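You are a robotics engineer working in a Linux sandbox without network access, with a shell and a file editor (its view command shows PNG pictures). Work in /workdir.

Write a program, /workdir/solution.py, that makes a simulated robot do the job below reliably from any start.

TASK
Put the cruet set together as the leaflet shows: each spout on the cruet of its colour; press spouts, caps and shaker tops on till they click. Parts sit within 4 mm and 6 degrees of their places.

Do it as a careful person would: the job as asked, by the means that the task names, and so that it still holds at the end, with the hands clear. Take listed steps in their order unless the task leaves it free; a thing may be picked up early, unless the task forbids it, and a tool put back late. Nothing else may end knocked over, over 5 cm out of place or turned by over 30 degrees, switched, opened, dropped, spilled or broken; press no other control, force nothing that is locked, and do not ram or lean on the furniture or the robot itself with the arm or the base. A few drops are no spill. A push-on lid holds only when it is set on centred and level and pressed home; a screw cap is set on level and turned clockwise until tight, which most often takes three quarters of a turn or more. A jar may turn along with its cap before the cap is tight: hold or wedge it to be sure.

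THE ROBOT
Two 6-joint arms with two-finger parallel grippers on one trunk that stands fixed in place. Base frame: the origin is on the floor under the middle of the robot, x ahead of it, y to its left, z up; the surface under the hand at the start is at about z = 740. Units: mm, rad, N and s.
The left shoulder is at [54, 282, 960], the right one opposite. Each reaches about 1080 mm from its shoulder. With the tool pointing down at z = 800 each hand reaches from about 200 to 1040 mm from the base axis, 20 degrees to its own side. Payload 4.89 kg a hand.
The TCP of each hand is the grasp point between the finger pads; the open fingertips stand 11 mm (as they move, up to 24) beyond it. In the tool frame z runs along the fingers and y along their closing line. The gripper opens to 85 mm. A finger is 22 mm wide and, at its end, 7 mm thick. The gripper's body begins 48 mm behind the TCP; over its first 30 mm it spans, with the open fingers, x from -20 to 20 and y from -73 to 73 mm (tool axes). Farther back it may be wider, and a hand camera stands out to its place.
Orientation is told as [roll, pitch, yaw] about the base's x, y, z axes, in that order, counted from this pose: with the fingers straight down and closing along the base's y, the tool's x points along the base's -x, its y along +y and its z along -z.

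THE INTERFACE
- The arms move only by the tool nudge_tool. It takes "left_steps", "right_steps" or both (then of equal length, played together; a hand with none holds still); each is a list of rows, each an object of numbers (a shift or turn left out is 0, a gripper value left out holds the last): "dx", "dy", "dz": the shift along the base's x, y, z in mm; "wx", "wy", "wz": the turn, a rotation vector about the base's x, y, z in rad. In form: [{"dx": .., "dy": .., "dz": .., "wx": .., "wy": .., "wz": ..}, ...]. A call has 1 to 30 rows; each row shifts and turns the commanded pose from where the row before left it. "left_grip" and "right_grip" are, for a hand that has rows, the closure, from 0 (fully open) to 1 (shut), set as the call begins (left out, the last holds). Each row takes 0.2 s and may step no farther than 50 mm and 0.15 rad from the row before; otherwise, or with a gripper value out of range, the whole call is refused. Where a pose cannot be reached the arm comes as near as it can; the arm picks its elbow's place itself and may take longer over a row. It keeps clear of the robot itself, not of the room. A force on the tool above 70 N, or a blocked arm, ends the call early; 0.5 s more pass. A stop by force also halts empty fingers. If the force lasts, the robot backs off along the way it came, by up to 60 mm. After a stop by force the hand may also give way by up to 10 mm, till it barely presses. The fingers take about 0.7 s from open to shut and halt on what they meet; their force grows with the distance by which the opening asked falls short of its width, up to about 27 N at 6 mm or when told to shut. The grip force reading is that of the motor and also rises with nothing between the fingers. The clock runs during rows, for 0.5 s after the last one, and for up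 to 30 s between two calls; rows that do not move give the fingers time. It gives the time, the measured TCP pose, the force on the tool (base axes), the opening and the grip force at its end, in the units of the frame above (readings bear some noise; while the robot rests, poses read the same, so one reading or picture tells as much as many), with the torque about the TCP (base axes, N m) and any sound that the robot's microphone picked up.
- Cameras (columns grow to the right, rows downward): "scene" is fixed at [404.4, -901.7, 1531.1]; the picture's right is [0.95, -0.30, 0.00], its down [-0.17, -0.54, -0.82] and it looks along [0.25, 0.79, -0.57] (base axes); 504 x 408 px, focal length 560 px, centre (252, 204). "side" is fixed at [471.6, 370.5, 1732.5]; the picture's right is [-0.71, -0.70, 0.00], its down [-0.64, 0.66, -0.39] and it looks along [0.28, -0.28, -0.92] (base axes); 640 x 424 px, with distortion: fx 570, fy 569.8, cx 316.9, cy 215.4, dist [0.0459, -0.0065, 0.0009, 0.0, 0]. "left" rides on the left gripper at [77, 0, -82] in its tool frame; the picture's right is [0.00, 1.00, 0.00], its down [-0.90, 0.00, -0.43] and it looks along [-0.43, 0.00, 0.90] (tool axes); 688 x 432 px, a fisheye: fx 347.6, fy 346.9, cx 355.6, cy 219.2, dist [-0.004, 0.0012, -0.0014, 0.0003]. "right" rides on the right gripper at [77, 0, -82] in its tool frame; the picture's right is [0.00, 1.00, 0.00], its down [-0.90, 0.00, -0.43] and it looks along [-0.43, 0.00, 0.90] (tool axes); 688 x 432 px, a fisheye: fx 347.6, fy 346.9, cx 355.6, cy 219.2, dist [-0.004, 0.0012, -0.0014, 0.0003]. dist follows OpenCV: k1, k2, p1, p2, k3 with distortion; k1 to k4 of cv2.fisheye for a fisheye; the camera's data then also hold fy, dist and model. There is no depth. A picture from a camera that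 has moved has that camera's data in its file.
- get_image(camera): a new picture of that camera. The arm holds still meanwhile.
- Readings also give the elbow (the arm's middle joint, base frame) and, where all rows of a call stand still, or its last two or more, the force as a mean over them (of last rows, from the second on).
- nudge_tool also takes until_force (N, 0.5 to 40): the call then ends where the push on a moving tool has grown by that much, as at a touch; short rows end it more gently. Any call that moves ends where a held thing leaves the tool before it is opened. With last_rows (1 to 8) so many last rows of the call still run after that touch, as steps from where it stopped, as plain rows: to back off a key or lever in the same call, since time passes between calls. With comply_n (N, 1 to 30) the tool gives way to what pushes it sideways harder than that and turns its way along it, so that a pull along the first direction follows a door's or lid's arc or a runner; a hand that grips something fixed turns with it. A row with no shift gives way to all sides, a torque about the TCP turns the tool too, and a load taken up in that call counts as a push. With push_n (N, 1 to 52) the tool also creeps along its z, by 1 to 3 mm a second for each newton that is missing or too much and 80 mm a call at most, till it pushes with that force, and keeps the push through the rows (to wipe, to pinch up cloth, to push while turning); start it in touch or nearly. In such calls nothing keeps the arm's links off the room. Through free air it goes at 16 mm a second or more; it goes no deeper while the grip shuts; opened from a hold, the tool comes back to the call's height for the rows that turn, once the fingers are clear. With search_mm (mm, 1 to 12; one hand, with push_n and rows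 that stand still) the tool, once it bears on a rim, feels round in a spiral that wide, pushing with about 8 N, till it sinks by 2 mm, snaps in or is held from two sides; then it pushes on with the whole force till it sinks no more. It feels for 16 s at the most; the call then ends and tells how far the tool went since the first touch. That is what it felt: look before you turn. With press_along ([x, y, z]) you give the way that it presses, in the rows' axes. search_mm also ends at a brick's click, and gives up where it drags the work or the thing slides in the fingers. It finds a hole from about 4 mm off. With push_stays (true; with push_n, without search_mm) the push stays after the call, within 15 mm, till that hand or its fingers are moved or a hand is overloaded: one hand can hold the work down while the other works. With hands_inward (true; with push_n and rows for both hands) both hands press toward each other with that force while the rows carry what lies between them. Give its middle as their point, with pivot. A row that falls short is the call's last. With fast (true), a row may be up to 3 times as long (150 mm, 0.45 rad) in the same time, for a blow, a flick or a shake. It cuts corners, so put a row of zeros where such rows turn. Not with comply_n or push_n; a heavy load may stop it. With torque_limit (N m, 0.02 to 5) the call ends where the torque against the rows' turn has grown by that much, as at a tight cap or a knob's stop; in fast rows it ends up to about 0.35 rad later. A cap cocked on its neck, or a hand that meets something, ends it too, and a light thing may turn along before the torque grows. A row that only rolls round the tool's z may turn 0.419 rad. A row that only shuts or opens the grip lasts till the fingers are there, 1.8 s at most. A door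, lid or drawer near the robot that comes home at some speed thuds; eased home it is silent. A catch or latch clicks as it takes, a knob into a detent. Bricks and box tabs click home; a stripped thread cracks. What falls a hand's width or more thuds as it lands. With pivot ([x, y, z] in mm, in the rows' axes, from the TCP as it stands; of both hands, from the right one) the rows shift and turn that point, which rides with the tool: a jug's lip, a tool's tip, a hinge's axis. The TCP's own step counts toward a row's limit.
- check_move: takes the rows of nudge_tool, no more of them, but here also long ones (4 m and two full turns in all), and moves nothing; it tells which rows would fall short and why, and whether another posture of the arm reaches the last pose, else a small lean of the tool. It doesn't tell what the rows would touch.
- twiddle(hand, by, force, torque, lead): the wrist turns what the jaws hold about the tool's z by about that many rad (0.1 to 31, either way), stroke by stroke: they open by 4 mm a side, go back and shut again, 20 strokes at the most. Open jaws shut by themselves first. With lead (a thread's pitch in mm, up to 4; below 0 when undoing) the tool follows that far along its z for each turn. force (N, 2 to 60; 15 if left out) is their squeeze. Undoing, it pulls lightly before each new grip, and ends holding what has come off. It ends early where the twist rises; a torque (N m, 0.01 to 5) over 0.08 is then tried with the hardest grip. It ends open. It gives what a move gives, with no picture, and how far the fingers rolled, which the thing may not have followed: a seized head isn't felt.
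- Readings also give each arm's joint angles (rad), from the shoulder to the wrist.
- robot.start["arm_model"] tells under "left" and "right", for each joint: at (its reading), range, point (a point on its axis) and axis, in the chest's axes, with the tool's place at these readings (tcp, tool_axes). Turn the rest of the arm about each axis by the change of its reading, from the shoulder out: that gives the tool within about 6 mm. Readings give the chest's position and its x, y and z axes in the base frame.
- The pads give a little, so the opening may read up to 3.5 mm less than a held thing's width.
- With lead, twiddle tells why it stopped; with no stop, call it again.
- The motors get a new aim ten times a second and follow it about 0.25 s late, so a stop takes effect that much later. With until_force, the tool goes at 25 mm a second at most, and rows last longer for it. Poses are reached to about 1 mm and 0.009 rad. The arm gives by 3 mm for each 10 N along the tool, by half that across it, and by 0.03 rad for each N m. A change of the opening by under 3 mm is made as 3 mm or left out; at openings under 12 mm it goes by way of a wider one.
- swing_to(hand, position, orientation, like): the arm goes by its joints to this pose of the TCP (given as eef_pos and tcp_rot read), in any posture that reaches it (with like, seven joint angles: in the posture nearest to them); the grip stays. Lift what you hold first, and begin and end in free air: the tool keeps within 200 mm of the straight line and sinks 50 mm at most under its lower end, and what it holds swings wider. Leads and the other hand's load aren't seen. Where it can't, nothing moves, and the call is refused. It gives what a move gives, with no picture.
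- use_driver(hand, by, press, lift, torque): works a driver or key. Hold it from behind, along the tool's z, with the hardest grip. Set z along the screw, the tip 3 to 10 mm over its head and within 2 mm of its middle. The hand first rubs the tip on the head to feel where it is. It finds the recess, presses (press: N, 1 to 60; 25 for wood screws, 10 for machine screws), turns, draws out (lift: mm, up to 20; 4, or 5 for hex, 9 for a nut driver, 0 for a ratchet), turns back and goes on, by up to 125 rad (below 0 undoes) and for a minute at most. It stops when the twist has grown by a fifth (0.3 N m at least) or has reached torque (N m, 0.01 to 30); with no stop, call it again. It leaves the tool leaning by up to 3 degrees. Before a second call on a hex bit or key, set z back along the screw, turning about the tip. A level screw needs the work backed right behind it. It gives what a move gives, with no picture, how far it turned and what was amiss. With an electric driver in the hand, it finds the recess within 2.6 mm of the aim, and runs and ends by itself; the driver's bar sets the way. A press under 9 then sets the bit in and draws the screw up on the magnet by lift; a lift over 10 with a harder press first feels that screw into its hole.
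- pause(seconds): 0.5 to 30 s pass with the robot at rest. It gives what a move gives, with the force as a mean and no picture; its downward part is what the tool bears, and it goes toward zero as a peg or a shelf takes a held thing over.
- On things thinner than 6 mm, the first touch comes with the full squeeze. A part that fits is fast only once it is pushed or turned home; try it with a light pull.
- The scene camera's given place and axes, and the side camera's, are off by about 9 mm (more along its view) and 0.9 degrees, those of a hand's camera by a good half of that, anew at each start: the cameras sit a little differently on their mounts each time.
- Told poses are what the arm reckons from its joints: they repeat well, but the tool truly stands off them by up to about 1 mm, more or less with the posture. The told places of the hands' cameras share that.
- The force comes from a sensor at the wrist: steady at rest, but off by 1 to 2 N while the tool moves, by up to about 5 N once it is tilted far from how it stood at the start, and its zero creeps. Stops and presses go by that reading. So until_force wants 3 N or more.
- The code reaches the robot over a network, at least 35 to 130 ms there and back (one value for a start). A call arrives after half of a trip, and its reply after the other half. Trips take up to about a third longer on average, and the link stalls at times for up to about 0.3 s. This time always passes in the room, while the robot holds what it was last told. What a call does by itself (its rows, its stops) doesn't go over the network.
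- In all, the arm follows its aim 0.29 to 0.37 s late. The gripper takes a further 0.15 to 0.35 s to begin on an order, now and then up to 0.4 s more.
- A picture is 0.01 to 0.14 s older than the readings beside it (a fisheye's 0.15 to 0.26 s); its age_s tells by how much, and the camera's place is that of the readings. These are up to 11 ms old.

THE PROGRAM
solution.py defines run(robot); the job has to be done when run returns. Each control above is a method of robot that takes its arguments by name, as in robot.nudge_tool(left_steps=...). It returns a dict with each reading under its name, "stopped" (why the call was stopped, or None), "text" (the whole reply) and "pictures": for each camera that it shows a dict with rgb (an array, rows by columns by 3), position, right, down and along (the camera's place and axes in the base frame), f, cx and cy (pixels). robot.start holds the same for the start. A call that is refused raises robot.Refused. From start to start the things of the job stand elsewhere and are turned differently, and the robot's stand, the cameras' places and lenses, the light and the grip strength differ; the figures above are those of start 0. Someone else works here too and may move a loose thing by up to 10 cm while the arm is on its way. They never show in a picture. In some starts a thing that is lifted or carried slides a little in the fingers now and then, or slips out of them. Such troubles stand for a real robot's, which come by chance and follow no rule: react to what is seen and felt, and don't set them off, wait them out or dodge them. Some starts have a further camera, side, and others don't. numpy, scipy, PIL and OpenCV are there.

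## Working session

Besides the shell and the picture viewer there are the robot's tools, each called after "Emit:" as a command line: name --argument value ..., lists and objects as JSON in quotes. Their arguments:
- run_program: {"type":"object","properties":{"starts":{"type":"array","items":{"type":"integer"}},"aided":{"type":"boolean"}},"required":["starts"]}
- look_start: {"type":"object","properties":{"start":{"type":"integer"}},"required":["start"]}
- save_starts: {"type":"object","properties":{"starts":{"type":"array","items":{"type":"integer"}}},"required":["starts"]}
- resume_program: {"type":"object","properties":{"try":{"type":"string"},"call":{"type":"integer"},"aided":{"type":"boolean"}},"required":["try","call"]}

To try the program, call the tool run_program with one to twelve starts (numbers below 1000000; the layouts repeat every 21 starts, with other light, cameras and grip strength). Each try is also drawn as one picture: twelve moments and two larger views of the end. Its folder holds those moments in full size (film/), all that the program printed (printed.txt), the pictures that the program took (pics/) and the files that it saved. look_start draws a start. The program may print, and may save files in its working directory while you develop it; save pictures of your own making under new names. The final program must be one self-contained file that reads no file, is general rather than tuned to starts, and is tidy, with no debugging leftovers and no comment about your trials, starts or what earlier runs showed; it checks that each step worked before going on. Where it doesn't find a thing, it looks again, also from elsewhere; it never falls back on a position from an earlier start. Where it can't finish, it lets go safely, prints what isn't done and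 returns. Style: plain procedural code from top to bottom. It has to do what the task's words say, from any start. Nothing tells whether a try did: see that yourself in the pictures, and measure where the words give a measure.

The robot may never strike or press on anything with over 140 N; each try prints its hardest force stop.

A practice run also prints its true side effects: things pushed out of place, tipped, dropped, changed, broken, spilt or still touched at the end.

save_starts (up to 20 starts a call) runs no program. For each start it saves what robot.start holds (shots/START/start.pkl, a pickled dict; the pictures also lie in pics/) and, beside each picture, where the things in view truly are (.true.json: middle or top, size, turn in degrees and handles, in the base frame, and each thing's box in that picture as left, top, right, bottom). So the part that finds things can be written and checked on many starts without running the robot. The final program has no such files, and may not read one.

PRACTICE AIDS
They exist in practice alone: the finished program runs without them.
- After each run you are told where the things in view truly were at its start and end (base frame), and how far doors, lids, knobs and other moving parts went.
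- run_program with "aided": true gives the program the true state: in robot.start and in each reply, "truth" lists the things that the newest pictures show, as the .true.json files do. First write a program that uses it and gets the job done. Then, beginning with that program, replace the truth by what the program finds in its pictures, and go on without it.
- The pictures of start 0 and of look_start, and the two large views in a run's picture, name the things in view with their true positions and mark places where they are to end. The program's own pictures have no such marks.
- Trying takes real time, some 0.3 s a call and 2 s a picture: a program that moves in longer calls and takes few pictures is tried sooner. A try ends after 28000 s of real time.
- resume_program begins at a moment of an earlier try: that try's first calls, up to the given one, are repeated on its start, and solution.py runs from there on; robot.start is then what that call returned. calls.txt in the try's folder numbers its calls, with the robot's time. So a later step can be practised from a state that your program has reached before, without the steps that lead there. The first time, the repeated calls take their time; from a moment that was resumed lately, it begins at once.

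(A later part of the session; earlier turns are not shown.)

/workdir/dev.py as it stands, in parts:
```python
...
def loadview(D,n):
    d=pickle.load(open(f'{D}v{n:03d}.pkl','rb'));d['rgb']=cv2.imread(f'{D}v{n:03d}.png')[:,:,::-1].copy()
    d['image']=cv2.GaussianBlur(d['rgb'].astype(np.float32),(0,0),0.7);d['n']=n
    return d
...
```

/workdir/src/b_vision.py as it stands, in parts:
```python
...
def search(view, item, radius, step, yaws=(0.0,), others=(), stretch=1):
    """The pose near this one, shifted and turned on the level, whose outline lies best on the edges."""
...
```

```bash
cd /workdir && cat src/e_hands.py; cat build.py hooks.py
```

```text
# ---------------------------------------------------------------- taking hold

def hand_points(opening):
    """Points on the fingers, the gripper's body and the camera, in the tool frame."""
    boxes = [(box, 5) for box in hand_boxes(opening)[::3]] + [(box, 9) for box in hand_boxes(opening)]
    boxes += [((-40, 40, -45, 45, -160, -78), 20), ((-20, 20, -45, 45, -78, -48), 14), ((55, 105, -24, 24, -120, -70), 12)]
    grids = [np.meshgrid(*[np.linspace(a, b, int((b - a) / step) + 2) for a, b in np.reshape(box, (3, 2))])
             for box, step in boxes]
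    return np.vstack([np.reshape(grid, (3, -1)).T for grid in grids])


def room_for(points, place, axes, others):
    """How far these points of the hand stay from other things, and those behind the fingers from the table."""
    world = place + points @ axes.T
    gaps = [distance_to(other, world).min() for other in others
            if other['shape'] != 'tray' and apart(other['place'], place) < radius_of(other['shape']) + 170]
    above = world[world[:, 2] > state['stand']['place'][2] + 7]
    gaps += [distance_to(other, above).min() + 1 for other in others if other['shape'] == 'tray']
    return min(gaps + [world[points[:, 2] < -20, 2].min() - TRAY_FLOOR - 8])


def grasp_place(part, axes, along=0.0):
    """Where the TCP has to be to hold an upright part with the tool at these axes."""
    height, width = GRIPS[part['shape']][:2]
    tips = part['place'] + along * part['axes'][:, 0] + (height + 11 * abs(axes[2, 0])) * UP
    return tips - fingertip(width) * axes[:, 2]


def seat_for(step, support, yaw=0.0):
    return thing(step['shape'], support['place'] + support['axes'] @ step['foot'],
                 support['axes'] @ spin(step.get('yaw', 0.0) + yaw))


def support_of(step):
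    return state['stand'] if step['on'] == 'stand' else next(part for part in seated() if part['name'] == step['on'])


def plan_grasp(part, step):
    """Chooses a hold that suits both the part's place and its seat. None if the arm does not reach them."""
    shape, support = part['shape'], support_of(step)
    yaws = np.arange(0, 2 * np.pi - 0.01, np.pi if shape in DIVIDERS else np.pi / 12)
    turns = np.arange(0, 2 * np.pi - 0.01, PERIOD[shape] or np.pi / 12)
    now = posture(state['place'], state['axes'])[1]

    def poses(item, pitch, along, rise):
        result = {}
        for k, yaw in enumerate(yaws):
            axes = item['axes'] @ tool_axes(yaw, pitch)
            place = grasp_place(item, axes, along)
            if reachable(place, axes) and reachable(place + rise * UP, axes, 808):
                result[k] = place, axes, posture(place, axes)[1]
        return result

    plans = []
    for pitch in (0, 0.15, 0.3, 0.45) + ((-0.15, -0.3) if len(yaws) > 2 else ()):
        for along in (0, 54, -54) if shape == 'long' else [0]:
            takes = poses(part, pitch, along, 50)
            puts = {}
            for turned in turns:
                if PERIOD[shape] or not puts:
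                    puts[turned] = poses(seat_for(step, support, turned), pitch, along, 60)
                for k, take in takes.items():
                    put = puts[turned].get(k) if PERIOD[shape] else puts[0].get((k + round(turned * 12 / np.pi)) % 24)
                    if put:
                        cost = (4 * abs(pitch) - 1.5 * min(pitch, 0) + abs(along) / 20 + 0.25 * abs(take[2] - now)
                                + 0.4 * abs(put[2] - take[2]) + 0.1 * abs(put[2]))
                        plans.append((cost, dict(yaw=yaws[k], pitch=pitch, along=along, turn=turned), take, put))
    wide, narrow = hand_points(GRIPS[shape][2]), hand_points(GRIPS[shape][1] + 8)
    rooms, best = {}, (np.inf, None)
    for cost, plan, take, put in sorted(plans, key=lambda plan: plan[0]):
        if cost > best[0]:
            break
        for pose, points, others in ((take, wide, known(part)), (put, narrow, known(support if shape in LIDS else part))):
            if id(pose) not in rooms:
                rooms[id(pose)] = room_for(points, *pose[:2], others)
            cost += max(0, 5 - rooms[id(pose)]) ** 2 / 6
        if cost < best[0]:
            best = cost, dict(plan, cost=cost)
    return best[1]


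def forget(part):
    state['loose'] = [other for other in state['loose'] if other is not part]
    state['last seen'] = part['place']


def pick_up(part, plan):
    """Goes over the part, measures it there and takes it. Tells whether it is held."""
    shape = part['shape']
    height, width, wide, _ = GRIPS[shape]
    down = height_of(shape) - height
    axes = part['axes'] @ tool_axes(plan['yaw'], plan['pitch'])
    hover = grasp_place(part, axes, plan['along']) + (down + 22) * UP
    if shape in DIVIDERS:
        hover += 50 * axes[:, 1] * np.sign(axes[:, 1] @ (state['shoulder'] - hover))
    forget(part)
    if not travel(hover, axes, clear_height(), still=3, **grip(wide)):
        return False
    view = look()
    found = measure(view, part, 5, known(), (-0.06, -0.03, 0, 0.03, 0.06) if PERIOD[shape] else [0])
    #log 'PICK', show(found), found['place'] - part['place']
    if found['score'] < 0.18:
        return False
    axes = found['axes'] @ tool_axes(plan['yaw'], plan['pitch'])
    place = grasp_place(found, axes, plan['along'])
    move((place + (down + 8) * UP, axes), step=25, still=2)
    if move((place + (down + 3) * UP, axes), (place, axes), step=8, still=1, until_force=8):
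        set_opening(0)
        if holding(shape):
            offset = axes.T @ (found['place'] - measured_pose()[0]) * [1, 0, 1]
            state['held'] = dict(found, place=offset, axes=axes.T @ found['axes'], turn=plan['turn'], origin=found)
            shift(14 * UP, step=7)
            return bool(state['held'])
        set_opening(wide)
    shift(50 * UP)
    return False


def in_hand(view):
    """A list of what the fingers hold, in the base frame."""
    held = state['held']
    return [dict(held, place=view['tcp'] + view['tool'] @ held['place'], axes=view['tool'] @ held['axes'],
                 pivot=view['tcp'] + 14 * view['tool'][:, 2])] if held else []


def note_held(view, found):
    if found['score'] > 0.17:
        tool = view['tool']
        state['held'].update(place=tool.T @ (found['place'] - view['tcp']), axes=tool.T @ found['axes'])


def measure_divider(view, play):
    """Measures how far the held divider has slid lengthwise, which its ends show, and how it lies across."""
    expected = in_hand(view)[0]
    points, ways = outline(view, expected)
    ends = np.abs(ways[:, 1]) > 0.9
    slides = np.arange(-play, play + 0.1, 0.25)
    shifts = slides[:, None] * expected['axes'][:, 0]
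    scores = edge_score(view, expected, points[ends], ways[ends], shifts) - 0.03 * (slides / play) ** 2 if ends.any() else 0
    guess = dict(expected, place=expected['place'] + shifts[np.argmax(scores - 1e-6 * slides ** 2)])
    found = fit(view, guess, [0.4, 0.5, 0.7, 0, 0, 0.006], frame=expected['axes'])
    #log 'HELD', '%.2f n %d' % (found['score'], found['count']), (found['place'] - expected['place']) @ expected['axes'], 'yaw', np.degrees(yaw_of(expected['axes'].T @ found['axes'])).round(2)
    note_held(view, found)


def slid_pose(view, expected, tilts, sideways):
    """The best fit of the held part as it may have slid up or down, twisted, tilted and slid sideways in the pads."""
    tool = view['tool']
    frame = np.c_[np.cross(tool[:, 1], UP), tool[:, 1], UP]
    slides = np.array([[x, 0, z] for x in sideways for z in np.arange(-12, 8.1, 1.0)])
    twists = np.arange(-0.24, 0.25, 0.04) if PERIOD[expected['shape']] else [0]
    best = (-np.inf, expected)
    for tilt in tilts:
        rotation = turn(tilt * tool[:, 1])
        for twist in twists:
            guess = dict(expected, place=expected['pivot'] + rotation @ (expected['place'] - expected['pivot']),
                         axes=rotation @ expected['axes'] @ spin(twist))
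            points, ways = outline(view, guess, step=2.5)
            if len(points) >= 12:
                scores = edge_score(view, guess, points, ways, slides @ frame.T, 1.3)
                scores -= 0.006 * np.abs(slides).sum(1) + 0.1 * abs(twist) + 0.3 * abs(tilt)
                if scores.max() > best[0]:
                    best = scores.max(), dict(guess, place=guess['place'] + frame @ slides[scores.argmax()])
    return fit(view, best[1], [0.4, 0.3, 1, 0, 0.004, 0.02 * (len(twists) > 1)], frame=frame)


def measure_held(view, in_doubt):
    """Measures how a bottle or lid sits between the pads. A large slide has to show clearly to be believed."""
    expected = in_hand(view)[0]
    found = slid_pose(view, expected, [0], [0])
    if in_doubt or found['score'] < 0.2:
        free = slid_pose(view, expected, np.arange(-0.24, 0.25, 0.06), np.arange(-6, 6.1, 0.75))
        if free['score'] > max(0.25, 1.15 * found['score'] + 0.04):
            found = free
    #log 'HELD', '%.2f n %d' % (found['score'], found['count']), view['tool'].T @ (found['place'] - expected['place']), np.degrees(Rotation.from_matrix(view['tool'].T @ found['axes'] @ state['held']['axes'].T).as_rotvec()).round(1)
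    note_held(view, found)


def tool_for(seat):
    """The tool's pose that brings the held part to this pose."""
    axes = seat['axes'] @ state['held']['axes'].T
    return seat['place'] - axes @ state['held']['place'], axes


def let_go():
    """Opens the fingers a little and lifts them clear."""
    shape = state['held']['shape']
    state['held'] = None
    set_opening(GRIPS[shape][1] + 8)
    move((state['place'] + 12 * UP, state['axes']), (drawn_in(state['place'] + 48 * UP, state['axes']), state['axes']),
         step=20, still=3)


def put_back():
    """Stands the held part where it came from, a divider beside its clips."""
    origin = state['held']['origin']
    if origin['shape'] in DIVIDERS:
        across = origin['axes'][:, 1]
        origin = dict(origin, place=origin['place'] + 26 * across * np.sign(across @ (state['shoulder'] - origin['place'])))
    place, axes = tool_for(origin)
    travel(place + 25 * UP, axes, clear_height())
    move((place - 8 * UP, axes), step=5, until_force=6)
    if state['held']:
        let_go()
        state['loose'].append(origin)


# ---------------------------------------------------------------- putting parts in

def clicked():
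    return any(line.startswith('heard') and ('snap' in line or 'click' in line)
               for line in state['reply']['text'].split('\n'))


def press(force, lowest):
    """Presses down harder and harder, till a click, this force or this height, then eases off. Tells if it clicked."""
    idle = reading('wrist_force')[2]
    for _ in range(15):
        push = reading('wrist_force')[2] - idle
        #log 'PRESS', round(push, 1), round(reading('eef_pos')[2] - lowest, 1), clicked()
        if clicked() or push > force or reading('eef_pos')[2] < lowest:
            break
        shift(-np.clip(0.5 * (force - push), 3, 8 if push < 4 else 3) * UP, step=4)
    heard = clicked()
    if state['place'][2] < reading('eef_pos')[2] - 2:
        move((at_height(state['place'], reading('eef_pos')[2] - 0.5), state['axes']))
    return heard


def aim_at_seat(step, in_doubt):
    """Hovers by the seat with the part, and measures the part and what is to carry it. Gives the seat, or None."""
    shape, depth = step['shape'], GRIPS[step['shape']][3]
    for _ in range(3):
        place, axes = tool_for(seat_for(step, support_of(step), state['held']['turn']))
        hover = place + (depth + 12) * UP
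        if shape in LIDS:
            hover = at_height(hover, max(hover[2], clear_height() - 6))
            hover -= at_height(axes[:, 0], 0) * (SOLIDS[shape][0][2] + 12)
        travel(drawn_in(hover, axes), axes, clear_height() if apart(state['place'], hover) > 45 else hover[2], still=3)
        if not state['held']:
            return None
        view = look()
        if shape in DIVIDERS:
            measure_divider(view, 3 if in_doubt else 1.25)
        else:
            measure_held(view, in_doubt)
        if shape in LIDS:
            support = support_of(step)
            found = measure(view, support, 3, known(support) + in_hand(view))
            #log 'SUPPORT', show(found), found['place'] - support['place']
            if found['score'] > 0.15:
                return seat_for(step, found, state['held']['turn'])
        seen = follow_stand(view, in_hand(view))
        if not state['held']:
            return None
        if seen and shape not in LIDS and apart(view['tcp'], reading('eef_pos')) < 2:
            return seat_for(step, state['stand'], state['held']['turn'])
    return None


def level_on_rim(step):
    """Presses the held divider on the stand's wall that runs the same way. This sets it level between the pads."""
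    wall = (np.sign(step['foot'][0]) * 87, 0, 46)
    if step['shape'] == 'long':
        wall = (0, 59 * np.sign(state['stand']['axes'][:, 1] @ (state['shoulder'] - state['stand']['place'])), 46)
    rim = seat_for(dict(step, foot=wall), state['stand'], state['held']['turn'])
    place, axes = tool_for(rim)
    travel(place + 30 * UP, axes, place[2] + 35)
    if not move((place - 14 * UP, axes), step=4, until_force=9) and state['held']:
        #log 'LEVEL', reading('eef_pos') - place
        state['held']['place'] = state['held']['place'] - (reading('eef_pos')[2] - place[2]) * UP @ axes


def put_in(step):
    """Lowers the held part lightly into its seat. Gives the seat and whether the part is home, or None."""
    shape, depth = step['shape'], GRIPS[step['shape']][3]
    spacing = 0.7 if shape in DIVIDERS else 1.2
    for tries, aside in enumerate(((0, 0), (0, 0), (1, 0), (-1, 0), (0, 1), (0, -1))):
        seat = aim_at_seat(step, tries > 0)
        if seat is None:
            return None
        place, axes = tool_for(seat)
        place = place + spacing * seat['axes'] @ [*aside, 0]
        over = [(at_height(place, state['place'][2]), axes)] if shape in LIDS else []
        move(*over, (place + (depth + 9) * UP, axes), (place + (depth + 5) * UP, axes), step=15, still=2)
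        move((place + (depth + 2) * UP, axes), (place - 5 * UP, axes), step=3.5, until_force=4)
        #log 'TOUCH', step['name'], (reading('eef_pos')[2] - place[2]).round(1), reading('eef_pos') - place
        #log-truth step
        short = reading('eef_pos')[2] - place[2]
        home = bool(state['held']) and (shape in LIDS or 1.5 < short < 10) and press(7, place[2] - 3)
        if not state['held']:
            return None
        short = reading('eef_pos')[2] - place[2]
        if home or short < 5.5:
            return seat, home or (shape not in LIDS and short < 1.5)
        move((at_height(state['place'], place[2] + depth + 10), axes), step=12)
        if shape in DIVIDERS and state['held']:
            level_on_rim(step)
        if not state['held']:
            return None
    return None


def check_seated(step, seat):
    """Looks at the part in its seat. Gives it as it was found there, or None."""
    view = look()
    follow_stand(view, [seat])
    found = measure(view, seat, 2, [] if step['shape'] in DIVIDERS else known())
    #log 'RESULT', step['name'], show(found), found['place'] - seat['place']
    return found if found['score'] > 0.13 else None


def press_home(part):
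    """Presses on a part's top with shut fingers, a lid till it clicks. Tells whether it is home."""
    lid = part['shape'] in LIDS
    top = part['place'] + (height_of(part['shape']) + 1.3 * lid) * UP
    axes = tool_axes(yaw_of(state['axes'] @ POINTING_DOWN))
    if not reachable(top + 50 * UP, axes):
        axes = state['axes']
    edge = 9 * np.clip(axes[2, 0] / 0.14, -1, 1) * axes[:, 0]
    place = top + edge - fingertip(0) * axes[:, 2] + 2 * abs(axes[2, 0]) * UP
    move((at_height(place, state['place'][2]), axes), still=2, **grip(12 * (part['shape'] == 'bottle')))
    move((place + 9 * UP, axes), (place + 3 * UP, axes), step=10, still=1)
    heard = press(34 if lid else 12, place[2] - 8)
    short = reading('eef_pos')[2] - place[2]
    #log 'PRESSED', heard, round(short, 1)
    move((drawn_in(place + 25 * UP, axes), axes))
    return heard if lid else abs(short) < 2.5


# ---------------------------------------------------------------- the grey tray

def slide_tray(distance):
    """Pinches the grey tray by its near rim and slides it toward the robot, or back. Tells whether it did."""
    tray = state['trays']['grey']
    back = tray['axes'][:, 1] * np.sign(tray['axes'][:, 1] @ (tray['place'] - state['shoulder']))
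    rim = tray['place'] - 148 * back + 7 * UP
    axes = min((tool_axes(np.arctan2(back[1], back[0]) + side * np.pi / 2) for side in (1, -1)),
               key=lambda axes: abs(posture(rim, axes)[1]))
    place = rim + fingertip(4) * UP
    travel(place + 22 * UP, axes, clear_height(), **grip(22))
    pinched = move((place, axes), step=8, until_force=5)
    if pinched:
        set_opening(0)
        pinched = 2 < opening() < 7
        if pinched:
            start = state['place']
            shift(-distance * back, step=10, still=1)
            by = at_height(state['place'] - start, 0)
            for item in [part for part in state['loose'] if tray_under(part['place']) is tray] + [tray]:
                item['place'] = item['place'] + by
            state['slid'] -= by @ back
        set_opening(20)
    shift(40 * UP)
    return pinched


def bring_within_reach():
    """Slides the grey tray nearer, as far as that gives a better hold of the dividers and keeps clear of the stand."""
    tray, stand = state['trays']['grey'], state['stand']
    back = tray['axes'][:, 1] * np.sign(tray['axes'][:, 1] @ (tray['place'] - state['shoulder']))
    dividers = [part for part in state['loose'] if part['shape'] in DIVIDERS and tray_under(part['place']) is tray]
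    corners = stand['place'] + ring(8, 93, 65, 0, 8)[0] @ stand['axes'].T
    costs = {}
    for distance in range(0, 140, 10):
        if distance and distance_to(dict(tray, place=tray['place'] - distance * back), corners).min() < 6:
            break
        plans = [plan_grasp(dict(part, place=part['place'] - distance * back), still_wanted(part['shape'])[0])
                 for part in dividers]
        costs[distance] = sum(plan['cost'] if plan else 20 for plan in plans) + distance / 30 + 3 * bool(distance)
    distance = min(costs, key=costs.get)
    #log 'SLIDE', distance, np.array(list(costs.values()))
    if distance:
        slide_tray(distance + 4)


# ---------------------------------------------------------------- the job

def do_step(step):
    for _ in range(4):
        part = loose_part(step)
        plan = part and plan_grasp(part, step)
        if not plan:
            return False
        #log 'PLAN', plan
        if not pick_up(part, plan):
            continue
        result = put_in(step)
        if result is None:
            if state['held']:
                put_back()
            continue
        seat, home = result
        let_go()
        found = check_seated(step, seat)
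        if found and (home or press_home(found) or press_home(found)):
            stand = state['stand']
            state['seated'].append(thing(step['shape'], (found['place'] - stand['place']) @ stand['axes'],
                                         stand['axes'].T @ found['axes'], name=step['name']))
            state.pop('last seen', None)
            return True
        return False
    return False


def run(robot):
    state.update(robot=robot, reply=robot.start, mount=np.zeros(6), held=None, stand=None, trays={}, loose=[],
                 seated=[], slid=0.0)
    take_hand('right')
    move((np.array([330.0, -420.0, 1150.0]), tool_axes(0)))
    take_hand('left')
    if not find_stand(robot):
        print('Nothing is done: the stand was not found.')
        return
    find_trays()
    for name, shapes in (('teal', ('bottle', 'spout')), ('grey', ('long', 'short', 'top', 'cap'))):
        if name in state['trays']:
            survey(state['trays'][name]['place'], shapes)
    if state['trays']:
        bring_within_reach()
    for step in STEPS:
        #log '=====', step['name']
        if not do_step(step):
            print('Not done from here on:', step['name'])
            break
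        if step['shape'] == 'long' and state['slid'] > 20:
            slide_tray(-state['slid'])
    look_at(state['stand']['place'] + 80 * UP, 260)
import sys,glob,re
def source(dev):
    out=[];skip=False
    for f in sorted(glob.glob('/workdir/src/*.py')):
        for l in open(f):
            t=l.strip(); ind=l[:len(l)-len(l.lstrip())]
            if t=='#if dev': skip=not dev
            elif t=='#endif': skip=False
            elif skip: pass
            elif t.startswith('#log-truth '): out+=[f'{ind}logtruth({t[11:]})\n']*dev
            elif t.startswith('#log '): out+=[f'{ind}log({t[5:]})\n']*dev
            else: out.append(l)
    return ''.join(out)
if __name__=='__main__':
    src=source(len(sys.argv)>1)
    for f in sys.argv[1:]: src+=open('/workdir/'+f).read()
    open('/workdir/solution.py','w').write(src.rstrip('\n')+'\n')
    compile(src,'s','exec')

# ---- DEV HOOKS
import pickle as _pk, time as _tm, copy as _cp
np.set_printoptions(precision=2,suppress=True,linewidth=250)
_LOG=open('log.txt','w'); _N={'v':0,'c':0}
def log(*a): print(re_.sub(r'np.float\d+\(([^)]*)\)',lambda m:'%.2f'%float(m[1]),' '.join(map(str,a))),file=_LOG,flush=True)
import re as re_
def _snap(): return {k:v for k,v in state.items() if k not in('robot','reply')}
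_send=send
def send(rows,**o):
    ok=_send(rows,**o); r=state['reply']; h=state['hand']; _N['c']+=(len(rows)+29)//30
    extra=[l for l in r['text'].split('\n') if not l.startswith(('t:','left_','right_','chest','left joints','right joints','stops so far'))]
    ex=' | '.join(extra).replace("the force on the tool changed by as much as was asked; the commanded pose now lies on the row's line, as far along as the tool got",'TOUCH').replace(' (left hand)','')
    d=np.sum(rows,0); o={k:round(v,2) if isinstance(v,float) else v for k,v in o.items()}
    log(f"  #{_N['c']} t={r['t']} n={len(rows)} d={np.round(d[:3],1)} {o if o else ''} p={r[h+'_eef_pos']} F={r[h+'_wrist_force']} w={r[h+'_gripper_width']} {ex}".replace(', ',','))
    return ok
_look=look
def look():
    v=_look(); _N['v']+=1; _N['c']+=1
    d={k:x for k,x in v.items() if k not in('image','rgb','clear')}; d['mount']=state['mount']; d['truth']=state['reply'].get('truth'); d['state']=_snap(); d['call']=_N['c']
    _pk.dump(d,open(f"v{_N['v']:03d}.pkl",'wb')); cv2.imwrite(f"v{_N['v']:03d}.png",v['rgb'][:,:,::-1])
    v['n']=_N['v']
    log(f"  #{_N['c']} VIEW {_N['v']}")
    return v
def logtruth(step):
    h=state['held']
    if h:
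        p,ax=measured_pose(); e=dict(h,place=p+ax@h['place'],axes=ax@h['axes'])
        for t in state['reply'].get('truth',[]):
            if np.linalg.norm(np.array(t['centre'])-middle_of(e))<11: log('   TRUTH',t['name'],t['centre'],t['yaw'],'tilt',t['tilt'],'off',ax.T@(t['centre']-middle_of(e)))
def show(f): return f"{f['shape']} {f['place']} yaw {np.degrees(yaw_of(f['axes'])):.1f} score {f['score']:.2f} n {f.get('count')}"
```

```bash
cd /workdir && cat digest.py summ.py dev.py; python3 digest.py 013 38 "yellow spout cap" 60 calls
```

```text
import sys,re
# digest.py run start "step name" : compact log of one step
L=open(f'/workdir/runs/{sys.argv[1]}_start{sys.argv[2]}/log.txt').read().split('\n')
on=False;n=0;lim=int(sys.argv[4]) if len(sys.argv)>4 else 60
calls=len(sys.argv)>5
for l in L:
    if l.startswith('====='): on=l[6:]==sys.argv[3]
    if on and (calls or not l.startswith('  #') or 'VIEW' in l or 'heard' in l or ('stopped' in l and 'TOUCH' not in l)):
        l=re.sub(r'\s+',' ',l).replace('[ ','[').replace(' ]',']').replace('stand stand','stand')
        l=re.sub(r'^ #(\d+) VIEW (\d+)',r'v\2#\1',l)
        if not calls: l=re.sub(r'^(stand|SUPPORT \w+|PICK \w+) \[.*?\]',r'\1',l)
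        print(l,end=' ' if l.startswith('v') else '\n'); n+=1
        if n>lim: break
import sys,re,glob
# one line per start: only the unusual things
for D in sorted(glob.glob('/workdir/runs/%s_*/'%sys.argv[1])):
    L=open(D+'log.txt').read().split('\n'); steps=[];cur=None
    for l in L:
        if l.startswith('====='): cur=[l[6:],[]]; steps.append(cur)
        elif cur: cur[1].append(l)
    out=[]
    for name,ls in steps:
        picks=[l for l in ls if l.startswith('PICK')]; touch=[l.split('[')[0].split()[-1] for l in ls if l.startswith('TOUCH')]
        notes=[]
        if len(picks)!=1: notes.append('picks '+','.join(re.search(r'score (\S+)',l)[1] for l in picks))
        if len(touch)!=1: notes.append('touch '+','.join(touch))
        notes+=['LOST' for l in ls if l.startswith('LOST')]+['noclick' for l in ls if l.startswith('PRESSED False') and 'divider' not in name and 'bottle' not in name]
        notes+=['restand' for l in ls if l.startswith('stand again')][:1]+['resurvey' for l in ls if l.startswith('LOOSE')][:1]+['thud' for l in ls if 'thud' in l]
        notes+=['FORCE' for l in ls if 'stopped' in l and 'TOUCH' not in l and 'left the tool' not in l]+['reach' for l in ls if 'out of reach' in l][:1]
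        notes+=['low '+l.split()[0]+re.search(r'score (\S+)',l)[1] for l in ls if l.startswith(('RESULT','SUPPORT')) and float(re.search(r'score (\S+)',l)[1])<0.17]
        notes+=[l for l in ls if l.startswith('NOTE')]
        if notes: out.append(name+': '+' '.join(notes))
    print(D.split('_')[-1][5:-1],'|',len(steps),'|','; '.join(out),'|',open(D+'printed.txt').read().strip()[-200:])
import glob,pickle,json,os,numpy as np,cv2
from build import source as _src
def source(): return _src(True)
def log(*a): print(*a)
G={'__name__':'sol'}
G['log']=lambda *a: VERB[0] and print(*a)
VERB=[True]
G['show']=lambda f: f"{f['shape']} {f['place']} yaw {np.degrees(G['yaw_of'](f['axes'])):.1f} score {f['score']:.2f} n {f.get('count')}"
exec(compile(source(),'sol','exec'),G)
globals().update({k:v for k,v in G.items() if not k.startswith('__')})
state['mount']=np.zeros(6)
def oldview(f):
    p=pickle.load(open(f,'rb'));l=p['last']
    return make_view({k:v for k,v in p.items() if k not in('last','reply')},l['left_eef_pos'],l['left_gripper_width'])
def draw(view,things,scale=2,mask=False,crop=None):
    im=cv2.resize(view['rgb'],None,fx=scale,fy=scale,interpolation=cv2.INTER_CUBIC)
    if mask:
        m=cv2.resize(clear_mask(view),None,fx=scale,fy=scale)>.5
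        cs,_=cv2.findContours(m.astype(np.uint8),cv2.RETR_LIST,cv2.CHAIN_APPROX_NONE);cv2.drawContours(im,cs,-1,(0,255,0),1)
    for t in things:
        pts,_=outline(view,t,t.get('others',()))
        for u in project(view,t['place']+pts@t['axes'].T): cv2.circle(im,tuple(np.round(((u+.5)*scale-.5)*16).astype(int)),14,(255,0,255),-1,cv2.LINE_AA,4)
    if crop is not None:
        c=np.round(project(view,crop[0])*scale).astype(int);h=crop[1]*scale
        im=cv2.getRectSubPix(im,(2*h,2*h),(float(c[0]),float(c[1])))
    return im
def sheet(ims,cols,out='/workdir/v/a.png'):
    h=max(i.shape[0] for i in ims);w=max(i.shape[1] for i in ims)
    W=np.zeros((h*((len(ims)+cols-1)//cols),w*cols,3),np.uint8)
    for k,i in enumerate(ims): W[k//cols*h:k//cols*h+i.shape[0],k%cols*w:k%cols*w+i.shape[1]]=i
    cv2.imwrite(out,W[:,:,::-1])
def lastrun(start=None): return sorted(glob.glob('/workdir/runs/*_start'+('*' if start is None else str(start))))[-1]+'/'
def loadview(D,n):
    d=pickle.load(open(f'{D}v{n:03d}.pkl','rb'));d['rgb']=cv2.imread(f'{D}v{n:03d}.png')[:,:,::-1].copy()
    d['image']=cv2.GaussianBlur(d['rgb'].astype(np.float32),(0,0),0.7);d['n']=n
    return d
np.set_printoptions(precision=2,suppress=True,linewidth=170)

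def shot(k,cam):
    s=pickle.load(open(f'/workdir/shots/{k}/start.pkl','rb'))
    return make_view(s['pictures'][cam],s[cam+'_eef_pos'],85.2)
SH={'stand':'stand','short':'short','long':'long','spout cap':'cap','spout':'spout','cruet':'bottle','shaker':'bottle'}
def shape_of(name): return [v for k,v in SH.items() if k in name][0]
def truths(k):
    T={}
    for f in glob.glob(f'/workdir/shots/{k}/pics/*.true.json'):
        for t in json.load(open(f))['things']: T[(t['name'],tuple(t['centre']))]=thing(shape_of(t['name']),[*t['centre'][:2],t['foot_top_z'][0]],spin(np.radians(t['yaw'])),name=t['name'])
    return list(T.values())
===== yellow spout cap
PLAN {'yaw': 2.62, 'pitch': 0.15, 'along': 0, 'turn': 5.50, 'cost': 1.27}
 #332 t=532.6 n=17 d=[168.9 261.1 -117.2] {'left_grip': 0.68} p=[946.9,323.8,805.6] F=[0.1,0.6,0.2] w=27.6 
v67#333 PICK cap [948.12 322.03 743.75] yaw 0.0 score 0.31 n 64 [-1.5 -0.27 0.]
 #334 t=534.0 n=3 d=[-1.8 -0.1 -13.7] p=[944.9,323.5,791.8] F=[0.3,0.6,0.0] w=27.6 
 #335 t=535.8 n=5 d=[0. 0.2 -20.9] {'until_force': 8} p=[945.6,323.8,770.6] F=[0.2,0.5,0.4] w=27.6 
 #336 t=537.3 n=1 d=[0. 0. 0.] {'left_grip': 1.0} p=[945.6,323.8,770.5] F=[0.1,0.9,0.3] w=15.6 
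 #337 t=538.6 n=3 d=[0. 0. 14.] p=[945.6,323.9,785.1] F=[0.1,0.6,-0.9] w=15.6 
 #338 t=542.4 n=15 d=[-77.3 -307.4 116.1] p=[867.7,16.7,900.8] F=[0.3,0.9,-0.2] w=15.6 
v68#339 HELD 0.14 n 35 [0.01 0.03 0.1] [0. 0. 0.]
SUPPORT spout [884.58 0.59 827.75] yaw 32.3 score 0.27 n 158 [0.09 -0.24 0.]
 #340 t=544.5 n=6 d=[14.6 -13.9 -9.4] p=[882.5,2.9,891.9] F=[0.2,0.8,0.1] w=15.6 
 #341 t=546.3 n=6 d=[-0.1 -0.1 -20.2] {'until_force': 4} p=[882.2,2.8,878.0] F=[0.2,0.7,1.2] w=15.6 stopped in row 6: TOUCH
TOUCH yellow spout cap 1.5 [-0.12 0.12 1.5]
 TRUTH white spout cap [885.0, 0.0, 859.0] -148.0 tilt 0 off [0.98 0.11 -0.31]
PRESS 0.0 4.5 False
 #342 t=547.2 n=1 d=[0. 0. -3.5] p=[882.2,2.8,877.8] F=[0.0,1.0,4.5] w=15.6 
PRESS 3.3 4.3 False
 #343 t=548.1 n=1 d=[0. 0. -3.] p=[882.3,2.7,877.6] F=[-1.1,1.0,9.1] w=15.6 
PRESS 7.9 4.1 False
 #344 t=549.1 n=1 d=[0. 0. 5.6] p=[882.5,2.7,877.9] F=[0.5,0.7,2.4] w=15.6 
 #345 t=550.4 n=1 d=[0. 0. 0.] {'left_grip': 0.72} p=[882.6,2.9,877.0] F=[0.3,0.7,0.0] w=24.9 heard: snap
 #346 t=552.3 n=6 d=[0. 0. 48.] p=[882.2,2.7,925.1] F=[0.1,0.7,-0.7] w=24.9 
v69#347 stand [831.4 31.6 739.75] yaw 122.3 score 0.35 n 287 [-0.01 0.38 0.]
RESULT yellow spout cap cap [884.4 0.94 849.75] yaw -12.7 score 0.39 n 64 [-0.17 0.35 0.]
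 #348 t=553.8 n=3 d=[6.2 -5.4 0.] {'left_grip': 1.0} p=[888.1,-2.8,924.6] F=[0.1,1.0,-0.1] w=0.0 
 #349 t=555.5 n=5 d=[0.2 0.1 -30.8] p=[888.4,-2.3,894.1] F=[0.2,0.8,0.2] w=0.0 
PRESS 0.0 11.1 False
 #350 t=556.8 n=3 d=[0. 0. -8.] p=[889.0,-2.4,892.1] F=[-1.3,1.3,9.1] w=0.0 
PRESS 8.9 9.1 False
 #351 t=557.7 n=1 d=[0. 0. -3.] p=[889.0,-2.4,892.0] F=[-1.3,1.3,13.7] w=0.0 
PRESS 13.5 9.0 False
 #352 t=558.6 n=1 d=[0. 0. -3.] p=[889.0,-2.4,891.9] F=[-1.8,1.4,18.7] w=0.0 
PRESS 18.5 8.9 False
 #353 t=559.5 n=1 d=[0. 0. -3.] p=[889.0,-2.4,891.8] F=[-2.7,1.4,23.8] w=0.0 
PRESS 23.6 8.8 False
 #354 t=560.4 n=1 d=[0. 0. -3.] p=[889.0,-2.3,891.7] F=[-2.8,1.0,28.2] w=0.0 
PRESS 28.0 8.7 False
 #355 t=561.3 n=1 d=[0. 0. -3.] p=[889.0,-2.3,891.7] F=[-2.4,1.5,32.9] w=0.0 
PRESS 32.7 8.7 False
 #356 t=562.2 n=1 d=[0. 0. -3.] p=[889.1,-2.4,891.6] F=[-3.1,1.3,37.3] w=0.0 
PRESS 37.1 8.6 False
 #357 t=563.2 n=1 d=[0. 0. 23.1] p=[889.2,-2.5,892.3] F=[-0.2,0.5,2.5] w=0.0 
PRESSED False 1.3
 #358 t=564.1 n=1 d=[0. 0. 24.9] p=[888.8,-2.2,914.9] F=[0.1,1.2,-0.8] w=0.0 
 #359 t=565.4 n=3 d=[0. 0. 0.] {'left_grip': 1.0} p=[888.8,-2.2,915.7] F=[0.3,1.0,-0.7] w=0.0 
 #360 t=566.9 n=4 d=[-0.3 -0.3 -21.8] p=[888.5,-2.5,894.5] F=[0.4,0.5,-0.3] w=0.0 
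PRESS 0.0 11.5 False
 #361 t=568.2 n=3 d=[0. 0. -8.] p=[888.8,-2.6,892.2] F=[-1.3,1.3,8.9] w=0.0 
PRESS 9.2 9.2 False
 #362 t=569.1 n=1 d=[0. 0. -3.] p=[888.8,-2.5,892.1] F=[-1.0,1.3,13.9] w=0.0 
PRESS 14.2 9.1 False
 #363 t=570.0 n=1 d=[0. 0. -3.] p=[888.7,-2.5,892.0] F=[-1.5,1.4,18.1] w=0.0 
PRESS 18.4 9.0 False
 #364 t=570.9 n=1 d=[0. 0. -3.] p=[888.7,-2.5,891.9] F=[-1.3,1.4,22.5] w=0.0 
PRESS 22.8 8.9 False
 #365 t=571.9 n=1 d=[0. 0. -3.] p=[888.7,-2.4,891.8] F=[-1.6,1.1,27.7] w=0.0 
PRESS 28.0 8.8 False
```

```bash
cd /workdir && python3 digest.py 013 52 "yellow spout cap" 32 calls; python3 digest.py 013 40 "brown spout cap" 32 calls; grep -c "heard" runs/013_start*/log.txt
```

```text
===== yellow spout cap
PLAN {'yaw': 1.57, 'pitch': 0, 'along': 0, 'turn': 5.24, 'cost': 0.19}
 #321 t=546.5 n=12 d=[164.8 209.3 -118.] {'left_grip': 0.68} p=[935.0,334.6,804.8] F=[0.1,-0.9,0.3] w=27.6 
v63#322 PICK cap [934.1 334.98 744.1] yaw 0.0 score 0.38 n 64 [-0.65 0.71 0.]
 #323 t=548.0 n=3 d=[-0.8 0.5 -13.8] p=[934.0,334.8,791.2] F=[-0.7,-0.5,0.6] w=27.6 
 #324 t=549.9 n=5 d=[0.1 0.1 -21.1] {'until_force': 8} p=[933.9,334.9,770.0] F=[-0.1,-0.7,0.6] w=27.6 
 #325 t=551.5 n=1 d=[0. 0. 0.] {'left_grip': 1.0} p=[933.9,334.9,770.0] F=[-0.3,-0.6,0.4] w=15.5 
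 #326 t=552.9 n=3 d=[0. 0. 14.] p=[933.8,335.0,783.9] F=[-0.6,-0.4,-0.1] w=15.5 
 #327 t=556.9 n=16 d=[-226.3 -294. 116.7] p=[708.2,40.8,901.0] F=[-0.4,-0.6,0.3] w=15.5 
v64#328 HELD 0.21 n 36 [0.02 -0.14 -0.29] [0. -0. 0.]
SUPPORT spout [696.72 23.22 828.1] yaw 27.9 score 0.25 n 160 [-0.46 -0.76 0.]
 #329 t=559.1 n=6 d=[-11.5 -17.6 -10.2] p=[697.2,23.3,890.9] F=[-0.4,-0.4,0.7] w=15.5 
 #330 t=561.0 n=6 d=[-0.4 -0. -20.1] {'until_force': 4} p=[696.2,23.2,877.4] F=[-0.2,-0.6,1.4] w=15.5 stopped in row 6: TOUCH
TOUCH yellow spout cap 1.7 [-0.38 -0.05 1.69]
 TRUTH white spout cap [696.0, 23.0, 859.0] -168.0 tilt 0 off [0.37 0.29 0.09]
PRESS 0.0 4.7 False
 #331 t=562.0 n=1 d=[0. 0. -3.5] p=[696.6,23.0,877.1] F=[-1.2,-0.2,8.7] w=15.5 
PRESS 7.3 4.4 False
 #332 t=563.0 n=1 d=[0. 0. 2.7] p=[696.7,23.0,877.5] F=[-0.6,-1.0,3.2] w=15.5 
 #333 t=564.4 n=1 d=[0. 0. 0.] {'left_grip': 0.72} p=[696.8,23.0,876.4] F=[-0.2,-0.6,0.5] w=24.8 heard: snap
 #334 t=566.4 n=6 d=[0. 0. 48.] p=[696.5,23.0,924.5] F=[-0.3,-0.6,-0.4] w=24.8 
v65#335 stand [733.13 73.46 740.1] yaw 28.0 score 0.39 n 487 [0.11 -0.22 0.]
RESULT yellow spout cap cap [697.4 23.68 850.1] yaw -32.1 score 0.34 n 64 [0.68 0.46 0.]
 #336 t=568.1 n=3 d=[1. 0.6 0.] {'left_grip': 1.0} p=[697.7,23.7,924.5] F=[-0.6,-0.7,0.1] w=0.0 
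 #337 t=569.9 n=5 d=[-0.2 -0. -31.5] p=[697.3,23.9,892.9] F=[-0.5,-0.3,0.7] w=0.0 
PRESS 0.0 10.9 False
 #338 t=571.3 n=3 d=[0. 0. -8.] p=[698.0,23.8,891.3] F=[-2.7,0.9,11.7] w=0.0 
PRESS 11.0 9.3 False
 #339 t=572.3 n=1 d=[0. 0. -3.] p=[697.8,23.8,891.2] F=[-2.0,0.8,17.3] w=0.0 
PRESS 16.6 9.2 False
===== brown spout cap
PLAN {'yaw': 6.02, 'pitch': 0, 'along': 0, 'turn': 5.50, 'cost': 0.05}
 #303 t=486.2 n=11 d=[97.2 153.1 -104.3] {'left_grip': 0.68} p=[886.2,337.5,805.3] F=[0.1,0.2,0.5] w=27.0 
v58#304 PICK cap [886.59 336.47 744.34] yaw 0.0 score 0.35 n 65 [-0.09 -0.68 0.]
 #305 t=487.7 n=3 d=[0.2 -0.9 -14.] p=[886.5,336.4,791.0] F=[0.4,1.3,0.3] w=27.0 
 #306 t=489.4 n=5 d=[0.1 0. -20.9] {'until_force': 8} p=[886.8,336.5,770.0] F=[0.5,1.0,1.0] w=27.0 
 #307 t=490.9 n=1 d=[0. 0. 0.] {'left_grip': 1.0} p=[886.8,336.5,770.0] F=[0.3,0.9,1.1] w=15.6 
 #308 t=492.2 n=3 d=[0. 0. 14.] p=[886.8,336.4,784.1] F=[-0.8,1.2,0.5] w=15.6 
 #309 t=495.7 n=14 d=[-87.5 -289. 113.7] p=[798.5,47.2,898.2] F=[-0.9,0.5,0.6] w=15.6 
v59#310 HELD 0.25 n 38 [-0.11 0.05 -0.16] [-0. 0. 0.]
SUPPORT spout [782.85 59.85 828.34] yaw 24.3 score 0.31 n 160 [0.29 0.52 0.]
 #311 t=497.8 n=6 d=[-15.8 12.5 -7.3] p=[783.0,59.3,890.9] F=[-0.1,1.1,0.6] w=15.6 
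 #312 t=499.6 n=6 d=[-0.1 0.3 -20.] {'until_force': 4} p=[783.3,59.8,877.2] F=[-0.4,0.7,1.0] w=15.6 stopped in row 6: TOUCH
TOUCH brown spout cap 1.4 [0.41 0.04 1.36]
PRESS 0.0 4.4 False
 #313 t=500.5 n=1 d=[0. 0. -3.5] p=[783.5,59.8,876.9] F=[-1.7,1.4,8.1] w=15.6 
PRESS 7.1 4.1 False
 #314 t=501.4 n=1 d=[0. 0. 2.7] p=[783.5,59.7,877.1] F=[-0.8,0.8,3.4] w=15.6 
 #315 t=502.5 n=1 d=[0. 0. 0.] {'left_grip': 0.72} p=[783.6,59.7,876.2] F=[-0.4,0.4,0.4] w=24.7 heard: snap
 #316 t=504.4 n=6 d=[0. 0. 48.] p=[783.3,59.6,923.8] F=[-0.8,0.5,0.0] w=24.7 
v60#317 stand [785.4 122.36 740.34] yaw 113.4 score 0.33 n 216 [0.39 -0.22 0.]
RESULT brown spout cap cap [783.79 59.51 850.34] yaw -20.7 score 0.42 n 65 [0.94 -0.34 0.]
 #318 t=505.9 n=3 d=[0.5 -0.2 0.] {'left_grip': 1.0} p=[783.3,59.6,923.8] F=[-1.0,0.4,-0.1] w=0.0 
 #319 t=507.6 n=5 d=[0.3 -0.1 -30.7] p=[784.3,59.7,894.2] F=[-0.7,0.9,1.3] w=0.0 
PRESS 0.0 12.0 False
 #320 t=508.9 n=3 d=[0. 0. -8.] p=[784.3,59.8,891.1] F=[-1.6,0.7,9.2] w=0.0 
PRESS 7.9 8.9 False
 #321 t=509.8 n=1 d=[0. 0. -3.] p=[784.4,59.7,891.0] F=[-2.5,1.5,15.6] w=0.0 
PRESS 14.3 8.8 False
 #322 t=510.7 n=1 d=[0. 0. -3.] p=[784.5,59.7,890.9] F=[-4.2,2.0,21.1] w=0.0 
runs/013_start34/log.txt:10
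runs/013_start35/log.txt:10
runs/013_start36/log.txt:10
runs/013_start37/log.txt:2
runs/013_start38/log.txt:9
runs/013_start39/log.txt:10
runs/013_start40/log.txt:7
runs/013_start44/log.txt:10
runs/013_start47/log.txt:10
runs/013_start48/log.txt:0
runs/013_start49/log.txt:10
runs/013_start52/log.txt:9
```

```bash
cd /workdir && cat > /tmp/a.py <<'E'
from dev import *
for s in (38,52,34,36):
    D=f'runs/013_start{s}/'
    n=len(glob.glob(D+'v*.pkl'))
    for k in (n-1,n):
        v=loadview(D,k)
        print(s,k,[(t['name'][:9],t['centre'],t['foot_top_z'],t['tilt']) for t in v['truth'] if 'cap' in t['name']])
v=loadview('runs/013_start38/',69); print(v['truth'][0])
E
python3 /tmp/a.py 2>&1 || PYTHONPATH=. python3 /tmp/a.py; ls runs/013_start38 | grep -v '^v[0-9]'
```

```text
38 69 [('white spo', [984.0, 357.0, 752.0], [744.0, 760.0], 0), ('white spo', [885.0, 0.0, 859.0], [851.0, 867.0], 0), ('white spo', [778.0, 63.0, 858.0], [850.0, 866.0], 0)]
38 70 [('white spo', [984.0, 357.0, 752.0], [744.0, 760.0], 0), ('white spo', [886.0, 0.0, 859.0], [851.0, 867.0], 0), ('white spo', [778.0, 63.0, 858.0], [850.0, 866.0], 0)]
52 65 [('white spo', [970.0, 369.0, 752.0], [744.0, 760.0], 0), ('white spo', [697.0, 23.0, 859.0], [851.0, 867.0], 0), ('white spo', [770.0, 125.0, 858.0], [850.0, 866.0], 0)]
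52 66 [('white spo', [970.0, 369.0, 752.0], [744.0, 760.0], 0), ('white spo', [697.0, 22.0, 859.0], [851.0, 867.0], 0), ('white spo', [770.0, 125.0, 858.0], [850.0, 866.0], 0)]
34 68 [('white spo', [495.0, 543.0, 858.0], [850.0, 866.0], 0), ('white spo', [606.0, 533.0, 858.0], [850.0, 866.0], 0), ('white spo', [490.0, 486.0, 858.0], [850.0, 866.0], 0)]
34 69 [('white spo', [495.0, 543.0, 858.0], [850.0, 866.0], 0), ('white spo', [606.0, 533.0, 858.0], [850.0, 866.0], 0), ('white spo', [490.0, 486.0, 858.0], [850.0, 866.0], 0)]
36 68 [('white spo', [757.0, -12.0, 858.0], [850.0, 866.0], 0), ('white spo', [850.0, -76.0, 858.0], [850.0, 866.0], 0), ('white spo', [726.0, -59.0, 858.0], [850.0, 866.0], 0)]
36 69 [('white spo', [757.0, -12.0, 858.0], [850.0, 866.0], 0), ('white spo', [850.0, -76.0, 858.0], [850.0, 866.0], 0), ('white spo', [726.0, -59.0, 858.0], [850.0, 866.0], 0)]
{'name': 'marble cruet stand', 'centre': [832.0, 31.0, 763.0], 'size': [228.0, 130.0, 46.0], 'yaw': -58.0, 'tilt': 0, 'foot_top_z': [740.0, 786.0]}
calls.txt
film
film.png
log.txt
pics
printed.txt
solution.py
```

```bash
cd /workdir && cat > /tmp/b.py <<'E'
import glob,re
for D in sorted(glob.glob('runs/01[23]_*/')):
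    L=open(D+'log.txt').read().split('\n'); name='';seq=[]
    out=[]
    for l in L:
        if l.startswith('====='):
            if 'cap' in name: out.append(' '.join(seq))
            name=l[6:];seq=[];on=False
        if 'cap' in name:
            if l.startswith('TOUCH'): on=True; seq.append('T'+l.split()[4])
            m=re.search(r'p=\[.*?,.*?,(.*?)\] F=\[.*?,.*?,(.*?)\] w=(\S+)',l)
            if on and m and len(seq)<9:
                seq.append(f"{float(m[1])%100:.1f}/{m[2]}"+('*' if 'heard' in l else '')+('o' if 'grip' in l else ''))
                if 'heard' in l: on=False
    if 'cap' in name: out.append(' '.join(seq))
    print(D[5:-1],' | '.join(out))
E
python3 /tmp/b.py
```

```text
012_start22 T0.6 78.0/0.2o 25.8/-0.8 | T0.4 77.2/0.0o 25.1/0.0 | T0.4 77.0/6.9 76.1/12.8 77.2/4.8 77.7/0.0o 23.5/-0.3 23.2/-0.2o 92.9/-0.1 89.1/11.9* | T0.5 77.1/-0.1o 24.7/-0.5 84.4/-0.4o
012_start23 T1.5 77.3/7.5 76.4/10.1* | T1.3 76.9/7.9 76.0/10.7* | T1.3 77.3/6.1 76.4/10.1* | T1.3 77.2/6.0 76.2/10.1*
012_start24 T0.1 77.6/0.0o 25.3/0.0 | T4.2 84.6/7.3 84.3/13.8 84.7/2.7 83.8/0.2o 31.9/-0.2 83.6/-0.3o
012_start29 T12.3 86.6/6.3 86.6/11.4 86.6/3.3 94.7/-0.2 96.4/0.6 89.7/0.7 86.8/1.7 T12.3 T12.7 T3.5 | T1.1 77.0/5.9 76.3/9.5* | T0.4 76.6/5.5 75.6/10.4* | T1.3 78.8/6.0 77.9/9.5*
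012_start32 T1.5 77.8/6.8 76.5/10.0* | T1.2 77.2/8.5 77.4/2.5 76.6/-0.4o 24.4/-0.6 24.4/-0.6o 93.6/-0.2 90.3/9.8* | T1.1 79.1/5.2 78.2/10.0* | T1.2 78.5/7.3 77.3/10.2*
012_start33 T1.1 76.8/7.9 75.7/11.8* | T0.8 77.1/6.3 76.3/9.9* | T1.1 76.9/5.7 76.1/10.3* | T1.3 78.5/7.1 77.8/10.4*
013_start34 T1.3 76.3/8.5 76.5/3.0 75.3/0.1o 23.3/-0.9 23.3/-1.1o 92.2/0.3 89.8/14.5* | T0.2 76.4/-0.4o 23.7/-0.3 | T1.4 76.9/6.6 75.6/13.9* | T0.4 76.2/0.1o 23.9/-1.0 83.4/-0.2o
013_start35 T1.3 77.5/7.6 76.5/13.7* | T0.3 77.1/0.4o 24.2/-0.2 73.6/-0.3o | T1.7 75.4/7.1* | T0.0 76.7/-0.2o 24.7/0.0 84.4/-0.5o
013_start36 T1.5 78.9/5.4 77.7/8.4* | T1.6 76.2/8.0 75.5/11.0* | T1.2 79.1/5.4 78.0/7.2* | T1.6 77.5/8.1 76.5/9.9*
013_start37 
013_start38 T2.2 78.0/7.7 76.8/10.4* | T1.8 76.7/7.8 75.9/10.6* | T1.5 77.8/4.5 77.6/9.1 77.9/2.4 77.0/0.0*o
013_start39 T1.6 76.8/5.8 75.4/10.0* | T1.3 76.7/8.1 76.0/11.5* | T1.6 77.8/7.4 76.7/10.2* | T1.1 77.0/8.1 75.8/9.2*
013_start40 T1.4 76.9/8.1 77.1/3.4 76.2/0.4*o
013_start44 T1.6 76.9/6.0 75.6/9.4* | T1.8 76.9/7.8 77.1/2.0 76.1/-0.4o 24.3/-0.5 24.2/-1.2o 92.1/-0.3 90.0/10.0* | T1.6 76.5/7.3 75.4/11.8* | T1.7 76.1/6.2 75.1/10.5*
013_start47 T1.7 76.9/6.4 75.9/9.1* | T1.1 76.5/7.6 75.5/9.9* | T1.2 76.5/5.2 75.7/8.9* | T1.0 78.2/5.4 77.5/9.3*
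013_start48 
013_start49 T1.8 76.3/8.4 75.2/10.0* | T1.3 75.7/5.8 74.6/10.3* | T1.4 76.2/8.1 75.4/10.4* | T1.6 76.1/5.6 75.2/11.7*
013_start52 T2.0 76.9/6.7 75.7/9.6* | T1.6 76.9/6.6 75.7/10.0* | T1.7 77.1/8.7 77.5/3.2 76.4/0.5*o
```

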